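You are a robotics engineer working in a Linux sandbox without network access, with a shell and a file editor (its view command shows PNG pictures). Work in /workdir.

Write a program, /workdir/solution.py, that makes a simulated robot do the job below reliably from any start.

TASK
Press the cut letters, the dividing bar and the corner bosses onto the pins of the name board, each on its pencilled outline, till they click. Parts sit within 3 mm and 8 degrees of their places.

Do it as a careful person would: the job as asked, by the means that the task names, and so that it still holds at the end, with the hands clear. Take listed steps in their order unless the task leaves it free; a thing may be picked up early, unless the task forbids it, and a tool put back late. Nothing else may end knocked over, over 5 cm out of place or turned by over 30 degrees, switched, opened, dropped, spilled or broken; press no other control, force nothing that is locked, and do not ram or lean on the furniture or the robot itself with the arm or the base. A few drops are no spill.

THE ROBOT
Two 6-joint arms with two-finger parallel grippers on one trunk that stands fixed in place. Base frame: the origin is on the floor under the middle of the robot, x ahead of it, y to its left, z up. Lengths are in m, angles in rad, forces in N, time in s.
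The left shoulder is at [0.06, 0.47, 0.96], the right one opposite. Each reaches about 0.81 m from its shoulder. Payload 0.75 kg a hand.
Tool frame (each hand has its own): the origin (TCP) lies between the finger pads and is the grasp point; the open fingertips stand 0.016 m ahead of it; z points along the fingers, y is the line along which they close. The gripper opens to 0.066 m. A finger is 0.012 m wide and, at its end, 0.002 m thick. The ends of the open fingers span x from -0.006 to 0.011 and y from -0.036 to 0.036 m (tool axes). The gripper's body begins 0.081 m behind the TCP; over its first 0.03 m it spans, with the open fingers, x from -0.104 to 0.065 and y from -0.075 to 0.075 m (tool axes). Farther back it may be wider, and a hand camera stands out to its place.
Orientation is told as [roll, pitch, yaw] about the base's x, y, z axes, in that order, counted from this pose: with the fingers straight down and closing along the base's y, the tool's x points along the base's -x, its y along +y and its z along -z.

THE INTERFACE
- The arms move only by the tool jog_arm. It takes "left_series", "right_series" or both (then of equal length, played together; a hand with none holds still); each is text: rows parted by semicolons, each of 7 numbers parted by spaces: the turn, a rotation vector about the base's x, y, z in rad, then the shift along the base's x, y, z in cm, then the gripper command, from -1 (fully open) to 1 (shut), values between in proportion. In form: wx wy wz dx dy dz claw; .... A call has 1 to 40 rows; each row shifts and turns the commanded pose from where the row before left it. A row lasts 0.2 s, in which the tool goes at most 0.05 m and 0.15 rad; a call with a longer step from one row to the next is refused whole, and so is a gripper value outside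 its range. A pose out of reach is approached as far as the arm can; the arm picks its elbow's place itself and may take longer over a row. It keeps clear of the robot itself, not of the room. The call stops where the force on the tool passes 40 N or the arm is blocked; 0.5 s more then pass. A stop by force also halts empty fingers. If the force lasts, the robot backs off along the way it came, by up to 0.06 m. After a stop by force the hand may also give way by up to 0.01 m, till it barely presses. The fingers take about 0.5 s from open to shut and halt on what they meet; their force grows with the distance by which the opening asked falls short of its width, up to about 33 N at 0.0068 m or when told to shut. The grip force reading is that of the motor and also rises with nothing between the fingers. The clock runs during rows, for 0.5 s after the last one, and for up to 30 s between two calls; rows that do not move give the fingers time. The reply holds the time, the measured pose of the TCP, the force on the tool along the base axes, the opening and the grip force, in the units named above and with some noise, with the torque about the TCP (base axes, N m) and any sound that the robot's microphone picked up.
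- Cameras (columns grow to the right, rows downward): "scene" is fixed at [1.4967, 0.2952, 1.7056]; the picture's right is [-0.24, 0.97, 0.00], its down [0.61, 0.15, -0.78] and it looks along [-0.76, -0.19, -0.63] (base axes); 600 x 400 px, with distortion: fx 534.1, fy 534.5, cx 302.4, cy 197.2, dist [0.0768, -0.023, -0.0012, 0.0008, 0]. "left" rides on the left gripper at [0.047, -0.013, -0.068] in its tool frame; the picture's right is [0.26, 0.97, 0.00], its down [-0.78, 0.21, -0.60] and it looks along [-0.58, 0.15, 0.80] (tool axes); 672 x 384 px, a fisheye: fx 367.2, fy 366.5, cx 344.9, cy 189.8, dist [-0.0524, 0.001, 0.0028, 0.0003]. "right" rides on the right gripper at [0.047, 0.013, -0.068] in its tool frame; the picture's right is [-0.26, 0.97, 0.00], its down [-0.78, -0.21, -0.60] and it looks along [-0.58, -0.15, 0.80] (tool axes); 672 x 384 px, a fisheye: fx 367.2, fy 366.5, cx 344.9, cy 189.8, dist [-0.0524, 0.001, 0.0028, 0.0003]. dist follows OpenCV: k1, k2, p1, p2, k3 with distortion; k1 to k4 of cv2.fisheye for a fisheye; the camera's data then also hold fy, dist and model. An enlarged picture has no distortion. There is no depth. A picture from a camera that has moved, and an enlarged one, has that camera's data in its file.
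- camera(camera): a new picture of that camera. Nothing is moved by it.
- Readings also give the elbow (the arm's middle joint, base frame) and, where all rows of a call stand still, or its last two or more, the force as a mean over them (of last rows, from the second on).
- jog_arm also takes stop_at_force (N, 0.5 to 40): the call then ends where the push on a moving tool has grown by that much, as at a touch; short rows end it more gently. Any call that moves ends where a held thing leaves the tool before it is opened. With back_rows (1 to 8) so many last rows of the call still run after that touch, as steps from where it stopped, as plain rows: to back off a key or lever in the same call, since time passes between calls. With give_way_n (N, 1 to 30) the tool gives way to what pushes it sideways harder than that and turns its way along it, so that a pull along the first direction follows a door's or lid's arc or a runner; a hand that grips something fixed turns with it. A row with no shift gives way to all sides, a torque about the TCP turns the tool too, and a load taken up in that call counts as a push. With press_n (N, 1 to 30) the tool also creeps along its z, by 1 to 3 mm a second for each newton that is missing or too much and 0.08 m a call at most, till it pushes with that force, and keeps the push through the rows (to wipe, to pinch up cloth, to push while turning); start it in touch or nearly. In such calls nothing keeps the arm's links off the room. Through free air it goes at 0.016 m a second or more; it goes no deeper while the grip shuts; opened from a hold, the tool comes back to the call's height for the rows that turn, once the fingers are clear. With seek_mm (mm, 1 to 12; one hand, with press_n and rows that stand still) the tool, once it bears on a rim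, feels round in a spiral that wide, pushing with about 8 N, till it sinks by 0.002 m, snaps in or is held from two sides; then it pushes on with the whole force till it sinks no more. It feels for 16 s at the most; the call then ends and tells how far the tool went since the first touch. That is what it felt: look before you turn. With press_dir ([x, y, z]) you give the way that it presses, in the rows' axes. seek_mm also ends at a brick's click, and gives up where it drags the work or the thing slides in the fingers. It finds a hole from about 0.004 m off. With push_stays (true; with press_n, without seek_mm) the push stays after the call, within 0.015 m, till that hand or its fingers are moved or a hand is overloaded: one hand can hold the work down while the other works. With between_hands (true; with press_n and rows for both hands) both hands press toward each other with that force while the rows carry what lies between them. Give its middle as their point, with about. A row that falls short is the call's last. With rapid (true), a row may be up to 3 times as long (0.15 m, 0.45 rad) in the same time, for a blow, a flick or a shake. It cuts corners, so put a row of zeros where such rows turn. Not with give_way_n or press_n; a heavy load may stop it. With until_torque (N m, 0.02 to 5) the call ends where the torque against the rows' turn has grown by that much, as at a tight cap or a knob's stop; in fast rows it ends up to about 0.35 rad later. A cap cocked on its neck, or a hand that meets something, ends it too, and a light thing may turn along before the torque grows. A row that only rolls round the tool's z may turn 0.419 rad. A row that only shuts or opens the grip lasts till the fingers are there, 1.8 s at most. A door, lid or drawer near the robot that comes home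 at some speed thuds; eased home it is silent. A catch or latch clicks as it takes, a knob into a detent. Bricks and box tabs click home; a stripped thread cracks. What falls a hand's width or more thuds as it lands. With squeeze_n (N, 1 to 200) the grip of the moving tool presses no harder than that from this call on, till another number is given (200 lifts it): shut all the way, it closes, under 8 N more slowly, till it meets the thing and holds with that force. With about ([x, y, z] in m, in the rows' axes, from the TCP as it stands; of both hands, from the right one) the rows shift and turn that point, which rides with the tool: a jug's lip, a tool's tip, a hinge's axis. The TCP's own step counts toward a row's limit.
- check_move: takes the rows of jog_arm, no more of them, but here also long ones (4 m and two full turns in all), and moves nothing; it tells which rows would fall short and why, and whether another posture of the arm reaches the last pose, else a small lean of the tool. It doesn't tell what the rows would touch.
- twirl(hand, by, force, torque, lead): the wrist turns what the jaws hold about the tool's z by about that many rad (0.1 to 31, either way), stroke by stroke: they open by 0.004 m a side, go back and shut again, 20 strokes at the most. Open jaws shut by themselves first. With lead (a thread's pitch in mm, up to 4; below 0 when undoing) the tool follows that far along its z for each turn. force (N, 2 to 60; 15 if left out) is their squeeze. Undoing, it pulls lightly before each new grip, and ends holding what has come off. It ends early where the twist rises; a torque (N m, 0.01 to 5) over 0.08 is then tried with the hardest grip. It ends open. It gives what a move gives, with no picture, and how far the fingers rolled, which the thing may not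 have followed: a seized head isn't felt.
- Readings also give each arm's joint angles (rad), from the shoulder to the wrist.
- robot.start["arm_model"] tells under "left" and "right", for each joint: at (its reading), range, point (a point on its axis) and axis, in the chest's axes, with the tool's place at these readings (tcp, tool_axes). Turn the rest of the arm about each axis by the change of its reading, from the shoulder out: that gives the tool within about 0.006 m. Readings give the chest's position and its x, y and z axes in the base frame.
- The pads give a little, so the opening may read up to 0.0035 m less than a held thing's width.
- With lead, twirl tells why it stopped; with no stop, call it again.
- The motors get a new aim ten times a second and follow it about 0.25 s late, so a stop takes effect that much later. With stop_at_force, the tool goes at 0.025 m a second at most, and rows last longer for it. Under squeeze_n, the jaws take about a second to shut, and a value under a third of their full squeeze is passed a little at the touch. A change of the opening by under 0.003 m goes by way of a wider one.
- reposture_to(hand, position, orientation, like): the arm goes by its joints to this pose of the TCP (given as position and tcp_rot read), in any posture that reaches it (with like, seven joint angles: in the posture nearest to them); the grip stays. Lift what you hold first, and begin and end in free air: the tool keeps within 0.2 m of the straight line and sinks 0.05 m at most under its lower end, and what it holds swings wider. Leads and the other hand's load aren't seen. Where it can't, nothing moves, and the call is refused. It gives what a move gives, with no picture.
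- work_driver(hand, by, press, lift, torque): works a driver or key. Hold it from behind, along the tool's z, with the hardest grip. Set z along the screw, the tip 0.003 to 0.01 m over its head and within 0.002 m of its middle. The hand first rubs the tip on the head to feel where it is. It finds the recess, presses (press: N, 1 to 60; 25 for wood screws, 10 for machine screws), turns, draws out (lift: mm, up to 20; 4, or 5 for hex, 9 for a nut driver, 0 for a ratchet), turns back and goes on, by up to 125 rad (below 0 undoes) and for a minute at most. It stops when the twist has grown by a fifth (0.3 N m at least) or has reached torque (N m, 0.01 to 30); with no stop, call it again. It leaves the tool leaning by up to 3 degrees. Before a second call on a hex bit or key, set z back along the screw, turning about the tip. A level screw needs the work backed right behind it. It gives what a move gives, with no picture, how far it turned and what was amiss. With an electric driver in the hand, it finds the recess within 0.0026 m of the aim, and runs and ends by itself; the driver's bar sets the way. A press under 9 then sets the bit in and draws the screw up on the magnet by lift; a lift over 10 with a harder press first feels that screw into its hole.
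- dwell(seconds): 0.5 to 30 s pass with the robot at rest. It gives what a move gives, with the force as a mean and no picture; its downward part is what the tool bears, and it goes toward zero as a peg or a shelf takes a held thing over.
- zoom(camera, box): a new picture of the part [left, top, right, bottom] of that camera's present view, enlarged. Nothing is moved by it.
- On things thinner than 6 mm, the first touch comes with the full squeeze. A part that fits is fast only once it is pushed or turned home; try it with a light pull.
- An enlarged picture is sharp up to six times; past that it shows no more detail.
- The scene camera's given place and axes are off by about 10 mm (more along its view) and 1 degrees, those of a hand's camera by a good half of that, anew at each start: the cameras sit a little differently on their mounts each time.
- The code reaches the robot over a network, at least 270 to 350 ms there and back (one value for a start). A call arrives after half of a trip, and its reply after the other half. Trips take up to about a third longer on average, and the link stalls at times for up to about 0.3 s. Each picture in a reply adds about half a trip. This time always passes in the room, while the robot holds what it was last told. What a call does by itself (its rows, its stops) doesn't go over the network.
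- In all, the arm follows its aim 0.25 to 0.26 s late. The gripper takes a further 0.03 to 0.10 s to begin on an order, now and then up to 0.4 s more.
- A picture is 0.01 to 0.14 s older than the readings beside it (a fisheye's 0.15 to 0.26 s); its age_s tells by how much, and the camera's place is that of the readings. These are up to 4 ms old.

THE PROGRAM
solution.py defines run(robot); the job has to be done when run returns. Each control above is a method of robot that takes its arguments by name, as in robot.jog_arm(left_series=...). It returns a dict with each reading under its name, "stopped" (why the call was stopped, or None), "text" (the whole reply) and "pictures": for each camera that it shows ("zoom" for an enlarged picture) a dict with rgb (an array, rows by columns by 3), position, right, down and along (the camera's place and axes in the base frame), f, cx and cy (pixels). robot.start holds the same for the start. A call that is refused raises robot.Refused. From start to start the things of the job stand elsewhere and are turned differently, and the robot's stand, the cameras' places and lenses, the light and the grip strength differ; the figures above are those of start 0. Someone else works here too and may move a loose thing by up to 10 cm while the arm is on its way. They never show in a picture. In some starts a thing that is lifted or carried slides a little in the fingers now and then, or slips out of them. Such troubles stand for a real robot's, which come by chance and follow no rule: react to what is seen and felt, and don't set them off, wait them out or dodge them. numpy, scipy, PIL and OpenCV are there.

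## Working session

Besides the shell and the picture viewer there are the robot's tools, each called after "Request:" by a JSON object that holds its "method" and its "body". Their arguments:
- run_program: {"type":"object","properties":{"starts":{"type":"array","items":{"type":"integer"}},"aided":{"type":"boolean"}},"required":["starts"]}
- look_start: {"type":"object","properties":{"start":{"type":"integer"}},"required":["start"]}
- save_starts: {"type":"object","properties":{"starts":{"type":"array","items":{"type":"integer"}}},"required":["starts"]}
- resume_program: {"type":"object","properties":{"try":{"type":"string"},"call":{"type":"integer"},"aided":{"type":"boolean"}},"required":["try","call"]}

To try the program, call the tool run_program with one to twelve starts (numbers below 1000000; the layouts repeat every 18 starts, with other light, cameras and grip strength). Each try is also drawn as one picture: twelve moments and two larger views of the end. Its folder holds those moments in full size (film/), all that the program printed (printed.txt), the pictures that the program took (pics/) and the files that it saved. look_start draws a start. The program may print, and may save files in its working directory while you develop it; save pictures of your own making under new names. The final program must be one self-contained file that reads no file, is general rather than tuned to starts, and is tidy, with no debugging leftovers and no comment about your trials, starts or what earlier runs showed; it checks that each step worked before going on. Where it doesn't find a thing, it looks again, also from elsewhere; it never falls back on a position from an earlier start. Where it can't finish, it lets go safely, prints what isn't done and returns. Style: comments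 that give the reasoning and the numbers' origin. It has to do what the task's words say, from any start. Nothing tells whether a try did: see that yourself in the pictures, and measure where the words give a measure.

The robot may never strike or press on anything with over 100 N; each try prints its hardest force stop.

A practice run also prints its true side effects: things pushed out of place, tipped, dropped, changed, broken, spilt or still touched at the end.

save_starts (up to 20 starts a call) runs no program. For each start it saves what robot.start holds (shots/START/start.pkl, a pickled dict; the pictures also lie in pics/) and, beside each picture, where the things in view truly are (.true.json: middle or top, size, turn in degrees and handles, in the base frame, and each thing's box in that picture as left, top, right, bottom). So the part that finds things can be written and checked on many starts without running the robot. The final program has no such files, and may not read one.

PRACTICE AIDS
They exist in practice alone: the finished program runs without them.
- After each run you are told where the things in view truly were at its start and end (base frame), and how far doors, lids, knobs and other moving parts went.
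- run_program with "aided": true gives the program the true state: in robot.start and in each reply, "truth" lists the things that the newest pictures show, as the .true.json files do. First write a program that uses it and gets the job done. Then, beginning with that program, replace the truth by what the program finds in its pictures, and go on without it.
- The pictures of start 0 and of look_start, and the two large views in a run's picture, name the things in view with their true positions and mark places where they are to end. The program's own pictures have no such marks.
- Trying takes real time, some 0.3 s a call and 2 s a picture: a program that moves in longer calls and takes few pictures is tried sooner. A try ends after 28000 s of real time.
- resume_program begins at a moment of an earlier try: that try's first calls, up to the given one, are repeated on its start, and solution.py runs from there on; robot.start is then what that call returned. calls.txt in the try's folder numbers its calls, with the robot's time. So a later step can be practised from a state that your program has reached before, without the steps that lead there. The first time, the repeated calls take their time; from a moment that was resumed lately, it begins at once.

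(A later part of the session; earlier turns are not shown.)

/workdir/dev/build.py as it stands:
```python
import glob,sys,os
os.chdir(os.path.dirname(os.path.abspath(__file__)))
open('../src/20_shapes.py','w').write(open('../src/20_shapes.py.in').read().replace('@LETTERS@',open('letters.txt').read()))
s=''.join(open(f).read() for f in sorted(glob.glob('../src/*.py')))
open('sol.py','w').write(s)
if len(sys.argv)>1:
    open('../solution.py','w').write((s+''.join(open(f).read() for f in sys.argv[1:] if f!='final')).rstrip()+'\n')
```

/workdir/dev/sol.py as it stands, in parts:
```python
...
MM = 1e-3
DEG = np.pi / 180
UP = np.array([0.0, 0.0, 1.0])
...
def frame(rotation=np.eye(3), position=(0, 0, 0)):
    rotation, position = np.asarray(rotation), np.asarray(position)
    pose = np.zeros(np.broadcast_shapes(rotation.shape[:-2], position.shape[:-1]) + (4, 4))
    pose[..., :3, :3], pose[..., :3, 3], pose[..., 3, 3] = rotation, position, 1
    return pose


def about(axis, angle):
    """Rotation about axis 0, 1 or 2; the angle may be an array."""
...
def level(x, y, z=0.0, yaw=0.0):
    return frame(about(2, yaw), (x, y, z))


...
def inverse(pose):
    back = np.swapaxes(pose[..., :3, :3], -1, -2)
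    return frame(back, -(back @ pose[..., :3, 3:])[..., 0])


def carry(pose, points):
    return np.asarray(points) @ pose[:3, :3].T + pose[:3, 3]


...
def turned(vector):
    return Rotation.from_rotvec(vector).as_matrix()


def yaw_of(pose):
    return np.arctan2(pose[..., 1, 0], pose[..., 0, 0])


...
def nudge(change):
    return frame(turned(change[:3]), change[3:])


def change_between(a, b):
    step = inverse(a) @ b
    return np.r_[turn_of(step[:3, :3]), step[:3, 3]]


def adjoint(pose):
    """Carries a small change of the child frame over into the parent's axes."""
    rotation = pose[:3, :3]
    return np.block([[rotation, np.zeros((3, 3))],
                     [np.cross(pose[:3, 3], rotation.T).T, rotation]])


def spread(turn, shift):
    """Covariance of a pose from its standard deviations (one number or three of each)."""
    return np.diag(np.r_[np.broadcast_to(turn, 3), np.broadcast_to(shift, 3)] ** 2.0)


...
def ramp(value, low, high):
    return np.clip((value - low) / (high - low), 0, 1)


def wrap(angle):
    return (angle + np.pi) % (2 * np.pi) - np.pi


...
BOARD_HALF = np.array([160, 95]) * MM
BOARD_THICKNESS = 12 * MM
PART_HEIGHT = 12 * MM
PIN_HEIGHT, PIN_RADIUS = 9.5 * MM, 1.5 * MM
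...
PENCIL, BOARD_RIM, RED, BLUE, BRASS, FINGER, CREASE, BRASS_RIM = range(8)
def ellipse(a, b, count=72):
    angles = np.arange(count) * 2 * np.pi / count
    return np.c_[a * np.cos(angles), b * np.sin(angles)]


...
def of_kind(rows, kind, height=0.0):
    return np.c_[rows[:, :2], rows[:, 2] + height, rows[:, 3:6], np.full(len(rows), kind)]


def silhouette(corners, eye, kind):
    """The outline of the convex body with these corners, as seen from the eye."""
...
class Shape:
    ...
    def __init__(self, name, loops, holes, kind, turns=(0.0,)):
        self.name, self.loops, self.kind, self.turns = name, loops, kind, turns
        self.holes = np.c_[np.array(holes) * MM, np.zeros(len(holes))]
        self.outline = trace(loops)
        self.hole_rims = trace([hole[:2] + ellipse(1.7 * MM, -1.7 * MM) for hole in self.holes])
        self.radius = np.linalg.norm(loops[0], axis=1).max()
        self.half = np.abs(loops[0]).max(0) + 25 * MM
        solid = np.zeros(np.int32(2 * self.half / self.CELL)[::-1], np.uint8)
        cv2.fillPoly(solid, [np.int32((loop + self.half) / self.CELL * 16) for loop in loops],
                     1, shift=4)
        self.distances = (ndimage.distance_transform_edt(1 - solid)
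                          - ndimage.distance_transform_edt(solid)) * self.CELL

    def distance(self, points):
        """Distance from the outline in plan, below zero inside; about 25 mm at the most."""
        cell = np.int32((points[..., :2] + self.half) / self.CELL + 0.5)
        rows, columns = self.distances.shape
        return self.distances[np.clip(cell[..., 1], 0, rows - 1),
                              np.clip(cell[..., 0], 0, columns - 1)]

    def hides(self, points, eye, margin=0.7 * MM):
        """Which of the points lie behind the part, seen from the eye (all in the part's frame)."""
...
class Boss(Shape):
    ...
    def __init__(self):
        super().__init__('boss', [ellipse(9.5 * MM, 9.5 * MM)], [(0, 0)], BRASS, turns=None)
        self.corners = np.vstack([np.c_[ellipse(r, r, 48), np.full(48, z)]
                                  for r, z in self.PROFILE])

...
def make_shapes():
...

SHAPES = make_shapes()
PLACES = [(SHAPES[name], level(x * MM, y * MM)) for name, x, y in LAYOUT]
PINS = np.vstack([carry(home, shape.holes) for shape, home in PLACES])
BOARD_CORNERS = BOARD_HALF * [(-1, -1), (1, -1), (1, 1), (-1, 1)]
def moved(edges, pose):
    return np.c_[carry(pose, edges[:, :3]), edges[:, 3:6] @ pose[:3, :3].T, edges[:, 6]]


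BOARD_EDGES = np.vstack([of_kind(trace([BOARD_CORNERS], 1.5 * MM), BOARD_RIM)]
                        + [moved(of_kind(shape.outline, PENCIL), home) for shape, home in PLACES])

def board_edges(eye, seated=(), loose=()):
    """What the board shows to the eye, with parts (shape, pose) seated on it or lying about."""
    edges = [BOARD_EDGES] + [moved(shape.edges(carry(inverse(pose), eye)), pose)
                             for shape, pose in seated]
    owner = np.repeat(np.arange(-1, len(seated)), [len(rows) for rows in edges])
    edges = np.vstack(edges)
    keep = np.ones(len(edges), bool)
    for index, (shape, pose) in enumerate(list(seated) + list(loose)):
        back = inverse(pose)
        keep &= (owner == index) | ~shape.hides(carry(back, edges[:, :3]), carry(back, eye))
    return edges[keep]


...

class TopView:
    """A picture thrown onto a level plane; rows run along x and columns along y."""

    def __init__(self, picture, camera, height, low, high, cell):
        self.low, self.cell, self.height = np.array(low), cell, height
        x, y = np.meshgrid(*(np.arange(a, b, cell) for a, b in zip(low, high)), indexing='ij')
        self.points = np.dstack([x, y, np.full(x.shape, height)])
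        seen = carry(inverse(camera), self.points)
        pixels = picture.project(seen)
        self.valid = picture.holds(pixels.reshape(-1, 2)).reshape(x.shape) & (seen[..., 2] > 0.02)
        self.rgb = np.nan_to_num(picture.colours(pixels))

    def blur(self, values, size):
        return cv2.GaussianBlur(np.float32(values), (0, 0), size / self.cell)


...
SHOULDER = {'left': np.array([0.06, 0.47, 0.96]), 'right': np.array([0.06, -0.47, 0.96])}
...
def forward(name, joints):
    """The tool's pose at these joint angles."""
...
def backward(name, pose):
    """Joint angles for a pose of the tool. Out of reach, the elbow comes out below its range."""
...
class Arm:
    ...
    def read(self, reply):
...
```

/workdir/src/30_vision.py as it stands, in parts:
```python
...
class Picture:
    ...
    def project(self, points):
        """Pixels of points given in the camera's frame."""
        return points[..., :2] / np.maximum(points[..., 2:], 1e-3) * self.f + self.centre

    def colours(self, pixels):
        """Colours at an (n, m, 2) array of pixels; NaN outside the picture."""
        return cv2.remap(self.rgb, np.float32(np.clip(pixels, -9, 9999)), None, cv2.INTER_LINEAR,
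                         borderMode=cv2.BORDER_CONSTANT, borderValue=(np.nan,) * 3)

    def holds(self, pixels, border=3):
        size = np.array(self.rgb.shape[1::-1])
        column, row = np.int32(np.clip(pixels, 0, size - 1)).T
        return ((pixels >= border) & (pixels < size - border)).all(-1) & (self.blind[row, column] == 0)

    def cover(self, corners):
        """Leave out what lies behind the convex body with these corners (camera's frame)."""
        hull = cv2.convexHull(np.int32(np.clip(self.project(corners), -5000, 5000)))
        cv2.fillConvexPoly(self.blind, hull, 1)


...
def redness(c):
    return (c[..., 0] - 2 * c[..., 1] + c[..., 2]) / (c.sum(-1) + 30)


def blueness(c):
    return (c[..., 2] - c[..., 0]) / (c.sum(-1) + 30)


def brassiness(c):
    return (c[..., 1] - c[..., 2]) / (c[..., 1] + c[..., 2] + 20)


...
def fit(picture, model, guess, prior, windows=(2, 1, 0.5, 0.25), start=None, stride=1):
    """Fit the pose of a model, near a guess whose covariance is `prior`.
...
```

```bash
cd /workdir/src; python3 - <<'E'
p='35_finding.py';s=open(p).read()
i=s.index('class TopView')
s=s[:i]+'''def find_board(picture, camera, guesses, seated=()):
    """The board's pose in the camera's frame, or None. The pencil lines tell its two ends apart."""
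    fits = [fit(picture, board_model(seated), inverse(camera) @ guess @ level(0, 0, 0, turn),
                spread([1.5 * DEG, 1.5 * DEG, 2 * DEG], 30 * MM), (8, 4, 2, 1, 0.5))
            for guess in guesses for turn in (0, np.pi)]
    best = max(fits, key=lambda result: result.found, default=None)
    return best.pose if best and best.share > 0.55 else None


class TopView:
    """A picture thrown onto a level plane of the bench; rows run along x and columns along y."""
    CELL = 1.5 * MM

    def __init__(self, picture, camera, height):
        self.points = grid_points(self.CELL, height)
        seen = carry(inverse(camera), self.points)
        pixels = picture.project(seen)
        self.valid = picture.holds(pixels) & (seen[..., 2] > 0.02)
        self.rgb = np.nan_to_num(picture.colours(pixels))

    def blur(self, values, size):
        return cv2.GaussianBlur(np.float32(values), (0, 0), size / self.CELL)

    def features(self, kind):
        """Where parts of this colour may lie, the direction of the edges there, and the colour.

        Glare can turn a top face white, so whiter patches count too where they are as thin as a part.
        """
        hue = redness(self.rgb) if kind == RED else blueness(self.rgb) + 0.1
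        white = ndimage.grey_closing(self.rgb.min(-1), 3)
        glare = ramp(white / (ndimage.grey_opening(white, int(20 * MM / self.CELL)) + 10), 1.1, 1.6)
        coloured = np.maximum(ramp(hue, 0.12, 0.25), 0.8 * glare * (white > 70)) * self.valid
        solid = ndimage.binary_opening(coloured > 0.5)
        near = ndimage.binary_dilation(solid, iterations=int(14 * MM / self.CELL))
        along_x, along_y = (ndimage.gaussian_filter(self.rgb, (0.7, 0.7, 0), order=order)
                            for order in ((1, 0, 0), (0, 1, 0)))
        energy = (along_x ** 2 + along_y ** 2).sum(-1) + (0.05 * self.rgb.mean(-1) + 3) ** 2
        edge = near * ndimage.binary_erosion(self.valid, iterations=2) / energy
        patches = [box for box in ndimage.find_objects(ndimage.label(near)[0])
                   if solid[box].sum() * self.CELL ** 2 > (8 * MM) ** 2]
        return patches, self.blur(np.dstack([(along_x ** 2 - along_y ** 2).sum(-1) * edge,
                                             2 * (along_x * along_y).sum(-1) * edge,
                                             coloured - 0.5 * self.valid]), MM)

    def peaks(self, scores, turns, count):
        """Rows of x, y, yaw and score at the highest local maxima."""
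        top = (scores == ndimage.maximum_filter(scores, int(14 * MM / self.CELL))) & (scores > 0)
        rows = np.c_[self.points[top][:, :2], turns[top], scores[top]]
        return rows[np.argsort(-rows[:, 3])[:count]]


def stencil(shape, turn):
    """Weights for the three features of a top view, for a part turned like this."""
    reach = int(shape.radius / TopView.CELL) + 2
    weights = np.zeros((2 * reach + 1, 2 * reach + 1, 3), np.float32)
    outline = moved(of_kind(shape.outline, shape.kind), level(0, 0, 0, turn))
    doubled = 2 * np.arctan2(outline[:, 4], outline[:, 3])
    row, column = np.int32(np.round(outline[:, :2] / TopView.CELL) + reach).T
    np.add.at(weights, (row, column), -np.c_[np.cos(doubled), np.sin(doubled), 0 * doubled] / len(row))
    grid = (np.moveaxis(np.indices(weights.shape[:2]), 0, -1) - reach) * TopView.CELL
    inside = shape.distance(grid @ about(2, turn)[:2, :2]) < 0
    weights[..., 2] = 0.5 * inside / inside.sum()
    return weights


def outline_guesses(view, patches, features, shape, count):
    """Likely places of a flat part; a clear match scores about 1."""
    turns = np.arange(0, 2 * np.pi / len(shape.turns), 3.5 * MM / shape.radius)
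    stencils = [stencil(shape, turn) for turn in turns]
    reach = len(stencils[0]) // 2
    features = np.pad(features, ((reach, reach), (reach, reach), (0, 0)))
    best, best_turn = np.zeros(view.valid.shape), np.zeros(view.valid.shape)
    for rows, columns in patches:
        patch = features[rows.start:rows.stop + 2 * reach, columns.start:columns.stop + 2 * reach]
        scores = np.array([cv2.matchTemplate(patch, one, cv2.TM_CCORR) for one in stencils])
        best[rows, columns], best_turn[rows, columns] = scores.max(0), turns[scores.argmax(0)]
    return view.peaks(best, best_turn, count)


def boss_guesses(view, count):
    """Spots of a boss's size that are brassier than all around them; a clear one scores about 1."""
    brass = np.where(view.valid, brassiness(view.rgb) - 0.5 * np.maximum(redness(view.rgb), 0), 0)
    middle, fine = view.blur(brass, 4 * MM), view.blur(brass, 2.5 * MM)
    around = np.sort([np.roll(fine, np.int32(shift / view.CELL), (0, 1))
                      for shift in ellipse(22 * MM, 22 * MM, 12)], axis=0)
    return view.peaks(3 * (middle - around[-3]) * view.valid, 0 * middle, count)


def overlap(part, other):
    """Whether two parts would stand in each other."""
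    points = carry(inverse(other.pose) @ part.pose, part.shape.outline[:, :3])
    return (np.linalg.norm(part.pose[:2, 3] - other.pose[:2, 3]) < 15 * MM
            or (other.shape.distance(points) < -MM).mean() > 0.05)


def find_parts(picture, camera, board, wanted, known):
    """Parts of the wanted shapes, besides the known ones. The best matches get their places first."""
    for part in known:
        picture.cover(carry(inverse(camera) @ part.pose, part.shape.corners))
    table, eye = board[2, 3] - BOARD_THICKNESS, camera[:3, 3]
    tops = TopView(picture, camera, table + PART_HEIGHT)
    features = {kind: tops.features(kind) for kind in {shape.kind for shape in wanted} - {BRASS}}
    candidates = []
    for shape in dict.fromkeys(wanted):
        count = wanted.count(shape) + 5
        if shape is BOSS:
            guesses = boss_guesses(TopView(picture, camera, table + 4 * MM), count)
        else:
            guesses = outline_guesses(tops, *features[shape.kind], shape, count)
        for x, y, yaw, score in guesses:
            # One that has fallen onto the board lies higher up the line of sight, maybe on pins.
            foot = np.array([x, y, table])
            raised = foot + (eye - foot) * (BOARD_THICKNESS + PIN_HEIGHT / 2) / (eye[2] - table)
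            guess = level(*(raised if over_board(board, raised) else foot), yaw)
            result = fit(picture, shape.model, inverse(camera) @ guess,
                         lying_spread(shape, over_board(board, raised), 8 * MM, 20 * DEG, MM),
                         (5, 3, 2, 1, 0.6, 0.6) if shape is BOSS else (2, 1, 0.6, 0.6))
            candidates.append((score + result.share, Part(shape, camera @ result.pose)))
    found, wanted = [], list(wanted)
    for score, part in sorted(candidates, key=lambda candidate: -candidate[0]):
        if score > 1.1 and part.shape in wanted and not any(overlap(part, other)
                                                            for other in found + known):
            found.append(part)
            wanted.remove(part.shape)
    return found


def lying_spread(shape, on_board, shift, turn, height):
    """How far a part may lie from a guess. A boss looks the same however it is turned."""
    tilt = 8 * DEG if on_board else DEG
    return spread(0.1 * DEG if shape is BOSS else [tilt, tilt, turn],
                  [shift, shift, 5 * MM if on_board else height])


'''
open(p,'w').write(s)

p='30_vision.py';s=open(p).read()
s=s.replace("""        column, row = np.int32(np.clip(pixels, 0, size - 1)).T
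""","""        column, row = np.moveaxis(np.int32(np.clip(pixels, 0, size - 1)), -1, 0)
""")
open(p,'w').write(s)

p='20_shapes.py.in';s=open(p).read()
s=s.replace("""        self.radius = np.linalg.norm(loops[0], axis=1).max()
""","""        self.corners = np.vstack([self.outline[:, :3], self.outline[:, :3] + self.height * UP])
        self.radius = np.linalg.norm(loops[0], axis=1).max()
        self.lever = max(np.linalg.norm(self.holes, axis=1).max(), 3 * MM)
""")
s=s.replace("""BRASS, turns=None)""","""BRASS,
                         np.arange(0, 360, 5) * DEG)""")
s=s.replace("""SHAPES = make_shapes()
""","""SHAPES = make_shapes()
BAR, BOSS = SHAPES['bar'], SHAPES['boss']
""")
i=s.index('def board_edges')
s=s[:i]+'''class Part:
    """A piece of some shape at a pose: in the room, or on the board where it is seated."""

    def __init__(self, shape, pose):
        self.shape, self.pose = shape, pose


def over_board(board, point):
    return (np.abs(carry(inverse(board), point)[:2]) < BOARD_HALF).all()


def board_model(seated, in_front=()):
    """The board's edges with parts seated on it; parts in front (camera's frame) hide some."""
    def model(pose):
        eye = inverse(pose)[:3, 3]
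        edges = [BOARD_EDGES] + [moved(part.shape.model(pose @ part.pose), part.pose) for part in seated]
        owner = np.repeat(np.arange(-1, len(seated)), [len(rows) for rows in edges])
        edges = np.vstack(edges)
        keep = np.ones(len(edges), bool)
        for index, part in enumerate([*seated, *in_front]):
            back = inverse(part.pose) @ (np.eye(4) if index < len(seated) else pose)
            keep &= (owner == index) | ~part.shape.hides(carry(back, edges[:, :3]), carry(back, eye))
        return edges[keep]
    return model


'''
open(p,'w').write(s)
E
cat > 33_map.py <<'E'
# ---------------------------------------------------------------------------------------------
# Maps of the bench: rasters over all that the arms can reach, rows along x and columns along y.
# ---------------------------------------------------------------------------------------------

BENCH_LOW, BENCH_HIGH = np.array([0.15, -0.75]), np.array([0.9, 0.85])
MAP_SIZE = tuple(np.int32(np.round((BENCH_HIGH - BENCH_LOW) / MM)))     # one cell is a millimetre


def grid_points(cell, height):
    x, y = np.meshgrid(*(np.arange(a, b - cell / 2, cell) for a, b in zip(BENCH_LOW, BENCH_HIGH)),
                       indexing='ij')
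    return np.dstack([x, y, np.full(x.shape, height)])


def lookup(raster, points):
    cell = np.int32((points[..., :2] - BENCH_LOW) / MM + 0.5)
    return raster[np.clip(cell[..., 0], 0, MAP_SIZE[0] - 1), np.clip(cell[..., 1], 0, MAP_SIZE[1] - 1)]


def paint(raster, loops, value):
    cv2.fillPoly(raster, [np.int32((loop[:, :2] - BENCH_LOW)[:, ::-1] / MM * 16) for loop in loops],
                 float(value), shift=4)


def widened(raster, radius):
    return cv2.dilate(raster, cv2.getStructuringElement(cv2.MORPH_ELLIPSE, (2 * round(radius / MM) + 1,) * 2))


def board_outline(board):
    return carry(board, np.c_[BOARD_CORNERS, np.zeros(4)])


def hull_of(points):
    return points[cv2.convexHull(np.float32(points[:, :2]), returnPoints=False)[:, 0]]


def map_clutter(picture, camera, board, parts, table_top):
    """How high other things stand over the table at the most, and where the table is bare.

    What hasn't the colour of the known table top is some thing. It can't reach higher than where
    its column still falls inside that patch of the picture. Patches on the robot's side are floor.
    """
    table, cell = board[2, 3] - BOARD_THICKNESS, 4 * MM
    picture.cover(carry(inverse(camera), np.vstack([board_outline(board) - depth * UP
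                                                    for depth in (-PIN_HEIGHT, BOARD_THICKNESS)])))
    for part in parts:
        picture.cover(carry(inverse(camera) @ part.pose, part.shape.corners))
    picture.blind = cv2.dilate(picture.blind, np.ones((9, 9), np.uint8))
    rgb = cv2.GaussianBlur(picture.rgb, (0, 0), 1.5)
    points = grid_points(cell, table)

    def sample(values, height):
        pixels = picture.project(carry(inverse(camera), points + height * UP))
        return cv2.remap(np.float32(values), np.float32(pixels), None, cv2.INTER_NEAREST)

    known = (lookup(table_top, points) > 0) & (sample(picture.blind == 0, 0) > 0)
    foreign = np.zeros(picture.blind.shape, bool)
    for measure in (redness, brassiness):       # each varies by about 0.04 over the table
        foreign |= np.abs(measure(rgb) - np.median(sample(measure(rgb), 0)[known])) > 0.09
    foreign = cv2.morphologyEx(np.uint8(foreign & (picture.blind == 0)), cv2.MORPH_CLOSE,
                               np.ones((7, 7), np.uint8))
    standing = sample(foreign, 0) > 0
    bare = ~standing
    labels, _ = ndimage.label(standing)
    near_side = points[..., 0] < points[known][:, 0].min()
    standing = ndimage.binary_opening(standing & ~np.isin(labels, labels[near_side]))
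    heights = np.zeros(standing.shape, np.float32)
    for height in np.arange(1, 21) * 6 * MM:
        heights[standing] = height
        standing &= sample(foreign, height) > 0
    return [cv2.resize(np.float32(raster), MAP_SIZE[::-1], interpolation=cv2.INTER_NEAREST)
            for raster in (heights, bare)]


E
cat > 50_survey.py <<'E'
# ---------------------------------------------------------------------------------------------
# Calibration. The joints read a few degrees wrong and the cameras sit a little off, but these
# errors stay the same for a whole start, so every view of the board refines them.
# ---------------------------------------------------------------------------------------------

# A finger's corners (mm) in the tool frame, y counted outwards from the pad; from its silhouette.
FINGER_TIP = np.array([(x, y, 16) for x in (-3.9, 6.1) for y in (0.1, 1.7)]) * MM
FINGER_TAPER = (np.array([(x, y, -14) for x in (-14.4, 12.0) for y in (3.0, 15.1)]) * MM
                - FINGER_TIP) / (30 * MM)


def finger_corners(opening, side, length):
    corners = np.vstack([FINGER_TIP, FINGER_TIP + FINGER_TAPER * length])
    return (corners + (0, opening / 2, 0)) * (1, side, 1)


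def finger_edges(opening, eye):
    edges = np.vstack([silhouette(finger_corners(opening, side, 30 * MM), eye, FINGER)
                       for side in (-1, 1)])
    return edges[edges[:, 2] > -12 * MM]


class Survey:
    """A Kalman filter over each arm's joint offsets, camera mount and base, and the board's place."""
    JOINTS = {'left': slice(0, 6), 'right': slice(18, 24)}
    MOUNTS = {'left': slice(6, 12), 'right': slice(24, 30)}
    BASES = {'left': slice(12, 18), 'right': slice(30, 36)}
    BOARD = slice(36, 40)       # x, y, z and yaw

    def __init__(self):
        # The hand lies 2 to 6 degrees and some millimetres from where it is read.
        joints = [0.025, 0.01, 0.01, 0.05, 0.04, 0.05]
        mount = [0.6 * DEG] * 3 + [4 * MM] * 3
        base = [0.005, 0.005, 0.001, 6 * MM, 6 * MM, 3 * MM]
        self.state = np.zeros(40)
        self.cov = np.diag(np.array((joints + mount + base) * 2 + [0] * 4) ** 2)

    def board(self, state=None):
        return level(*(self.state if state is None else state)[self.BOARD])

    def table(self, state=None):
        return self.board(state)[2, 3] - BOARD_THICKNESS

    def loosen_board(self, shift, turn, height=0.0):
        """The board lies loose: allow for its having been moved by about this much."""
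        self.cov[self.BOARD, self.BOARD] += np.diag([shift, shift, height, turn]) ** 2

    def move_board(self, pose, shift, turn):
        """The board has been slid to this pose, give or take the shift and turn."""
        self.state[self.BOARD] = *pose[:2, 3], self.board()[2, 3], yaw_of(pose)
        self.loosen_board(shift, turn)

    def mount(self, arm, state=None):
        return arm.mount @ nudge((self.state if state is None else state)[self.MOUNTS[arm.name]])

    def base(self, arm, state=None):
        shoulder = frame(position=SHOULDER[arm.name])
        change = (self.state if state is None else state)[self.BASES[arm.name]]
        return shoulder @ nudge(change) @ inverse(shoulder)

    def tool(self, arm, state=None, joints=None):
        """Where the tool truly is when the joints read like this (or as they do now)."""
        offsets = (self.state if state is None else state)[self.JOINTS[arm.name]]
        return self.base(arm, state) @ forward(arm.name, (arm.joints if joints is None else joints) + offsets)

    def joints_for(self, arm, pose):
        return backward(arm.name, inverse(self.base(arm)) @ pose) - self.state[self.JOINTS[arm.name]]

    def camera(self, arm, state=None):
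        return self.tool(arm, state) @ self.mount(arm, state)

    def slope(self, view):
        pose = view(self.state)
        return pose, np.column_stack([change_between(pose, view(self.state + step)) / 1e-5
                                      for step in np.eye(len(self.state)) * 1e-5])

    def expect(self, view, noise):
        """Pose and covariance of view(state), a thing's pose in a camera with this noise."""
        pose, slope = self.slope(view)
        into_thing = adjoint(inverse(pose))
        return pose, slope @ self.cov @ slope.T + into_thing @ noise @ into_thing.T

    def learn(self, view, prior, result):
        """Take in a fit that was made with the prior from expect, or with a wider one."""
        _, slope = self.slope(view)
        gain = self.cov @ slope.T @ np.linalg.inv(prior)
        state = self.state
        for _ in range(3):
            state = self.state + gain @ (change_between(view(state), result.pose)
                                         + slope @ (state - self.state))
        self.state, self.cov = state, self.cov - gain @ (prior - result.cov) @ gain.T


E
cd ../dev; python3 build.py; cat > s4.py <<'E'
import pickle,glob,sys,time
from sol import *;from vz import *
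np.set_printoptions(suppress=True,linewidth=200,precision=2)
for n in (eval(sys.argv[1]) if len(sys.argv)>1 else range(18,36)):
    P,bp,tr=pickle.load(open('/tmp/sc%d.pkl'%n,'rb'));P.rgb=np.float32(P.rgb)
    B=level(*tr[0]['centre'][:2],.752,tr[0]['yaw']*DEG);C=B@inverse(bp)
    t0=time.time();F=find_parts(P,C,B,[s for s,_ in PLACES],[]);t1=time.time();s=''
    for (sh,_),t in zip(PLACES,tr[1:]):
        c=[(np.linalg.norm(p.pose[:2,3]-t['centre'][:2]),min(abs(wrap(yaw_of(p.pose)-t['yaw']*DEG+u)) for u in sh.turns)) for p in F if p.shape is sh]
        d=min(c) if c else (9,9);s+=' %s %.0f,%.0f'%(sh.name,d[0]*1e3,d[1]/DEG)
    top=np.zeros(MAP_SIZE,np.float32);paint(top,[hull_of(np.vstack([board_outline(B)]+[carry(p.pose,p.shape.corners) for p in F]))],1)
    H,bare=map_clutter(P,C,B,F,top)
    print(n,len(F),s,'%.0fs %.0fs'%(t1-t0,time.time()-t1))
    pickle.dump((B,[(p.shape.name,p.pose) for p in F],H.astype(np.float16),bare>0,top>0),open('/tmp/map%d.pkl'%n,'wb'))
    V=TopView(P,C,.74);im=cv2.resize(np.clip(V.rgb,0,255),MAP_SIZE[::-1])
    im[...,2]=np.where(H>0,255,im[...,2]);im[...,0]=np.where(H>0,H/.12*255,im[...,0]);im[...,1]=np.where(H>0,0,np.where(bare>0,im[...,1]+top*30,100));cv2.imwrite('/tmp/map%d.png'%n,cv2.resize(np.clip(im,0,255)[...,::-1].astype(np.uint8),(640,300)))
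E
python3 s4.py "range(18,27)" > /tmp/o1 2>&1 & python3 s4.py "range(27,36)" > /tmp/o2 2>&1; wait; cat /tmp/o1 /tmp/o2; python3 -c "
import cv2,numpy as np
I=[cv2.imread('/tmp/map%d.png'%n) for n in range(18,36)]
cv2.imwrite('../v/a.png',np.vstack([np.hstack(I[i:i+3]) for i in range(0,18,3)]))"
```

```text
18 13  aa 2,0 na 1,0 o 1,0 da 1,1 ni 2,0 la 1,1 ya 0,0 o 1,0 bar 2,0 boss 1,2 boss 2,1 boss 1,1 boss 0,2 15s 0s
19 13  aa 1,0 na 2,1 o 1,1 da 0,0 ni 1,0 la 1,0 ya 2,0 o 2,0 bar 1,0 boss 1,2 boss 0,1 boss 2,2 boss 2,2 13s 0s
20 13  aa 1,0 na 3,0 o 2,1 da 1,0 ni 1,1 la 2,0 ya 3,0 o 2,0 bar 1,0 boss 1,2 boss 2,2 boss 2,2 boss 1,1 13s 0s
21 13  aa 1,0 na 2,1 o 1,1 da 3,0 ni 0,1 la 2,0 ya 3,1 o 3,0 bar 2,1 boss 1,2 boss 2,2 boss 3,0 boss 2,1 14s 0s
22 13  aa 2,1 na 1,0 o 3,0 da 3,0 ni 2,0 la 1,0 ya 1,0 o 2,0 bar 4,0 boss 2,1 boss 2,2 boss 1,2 boss 1,1 14s 0s
23 13  aa 2,0 na 0,0 o 3,0 da 1,0 ni 2,0 la 0,1 ya 1,1 o 1,0 bar 2,0 boss 1,2 boss 1,2 boss 1,2 boss 0,0 16s 0s
24 13  aa 1,0 na 1,1 o 1,0 da 0,1 ni 1,0 la 2,0 ya 1,0 o 2,0 bar 1,0 boss 1,1 boss 1,1 boss 1,1 boss 1,1 15s 0s
25 13  aa 0,0 na 2,0 o 1,0 da 0,1 ni 1,0 la 3,0 ya 3,1 o 2,1 bar 1,0 boss 0,2 boss 1,2 boss 1,1 boss 3,2 15s 0s
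26 13  aa 1,0 na 1,0 o 1,1 da 1,1 ni 2,0 la 1,0 ya 1,1 o 1,0 bar 2,0 boss 1,1 boss 1,1 boss 1,2 boss 1,2 16s 0s
27 13  aa 3,0 na 0,0 o 3,0 da 3,0 ni 2,1 la 2,0 ya 1,0 o 1,0 bar 5,0 boss 2,0 boss 2,1 boss 1,2 boss 1,0 16s 0s
28 13  aa 3,0 na 4,1 o 1,1 da 1,0 ni 1,1 la 4,0 ya 3,1 o 4,0 bar 3,1 boss 2,1 boss 1,1 boss 4,1 boss 3,1 12s 0s
29 13  aa 0,0 na 1,0 o 1,0 da 1,0 ni 1,0 la 2,0 ya 1,0 o 1,1 bar 1,0 boss 0,2 boss 1,2 boss 1,0 boss 1,0 14s 0s
30 13  aa 4,0 na 1,1 o 3,0 da 4,1 ni 3,1 la 2,1 ya 2,1 o 3,2 bar 4,0 boss 5,2 boss 2,1 boss 1,0 boss 3,2 18s 0s
31 13  aa 3,0 na 2,0 o 2,0 da 2,0 ni 2,0 la 2,0 ya 1,0 o 2,1 bar 2,0 boss 3,2 boss 2,2 boss 2,2 boss 2,1 20s 0s
32 13  aa 3,0 na 0,0 o 5,3 da 3,0 ni 3,0 la 1,0 ya 1,0 o 4,2 bar 4,0 boss 2,2 boss 4,2 boss 1,2 boss 1,1 17s 0s
33 13  aa 2,0 na 1,1 o 3,0 da 2,0 ni 2,0 la 1,0 ya 1,1 o 2,0 bar 2,0 boss 2,0 boss 2,1 boss 1,2 boss 1,2 15s 0s
34 13  aa 2,1 na 4,0 o 2,0 da 1,0 ni 1,1 la 2,1 ya 3,1 o 3,1 bar 2,0 boss 1,2 boss 2,1 boss 3,0 boss 2,2 16s 0s
35 13  aa 3,0 na 0,0 o 3,0 da 2,0 ni 2,1 la 2,1 ya 1,0 o 0,0 bar 6,0 boss 2,1 boss 2,0 boss 0,0 boss 1,1 16s 0s
```

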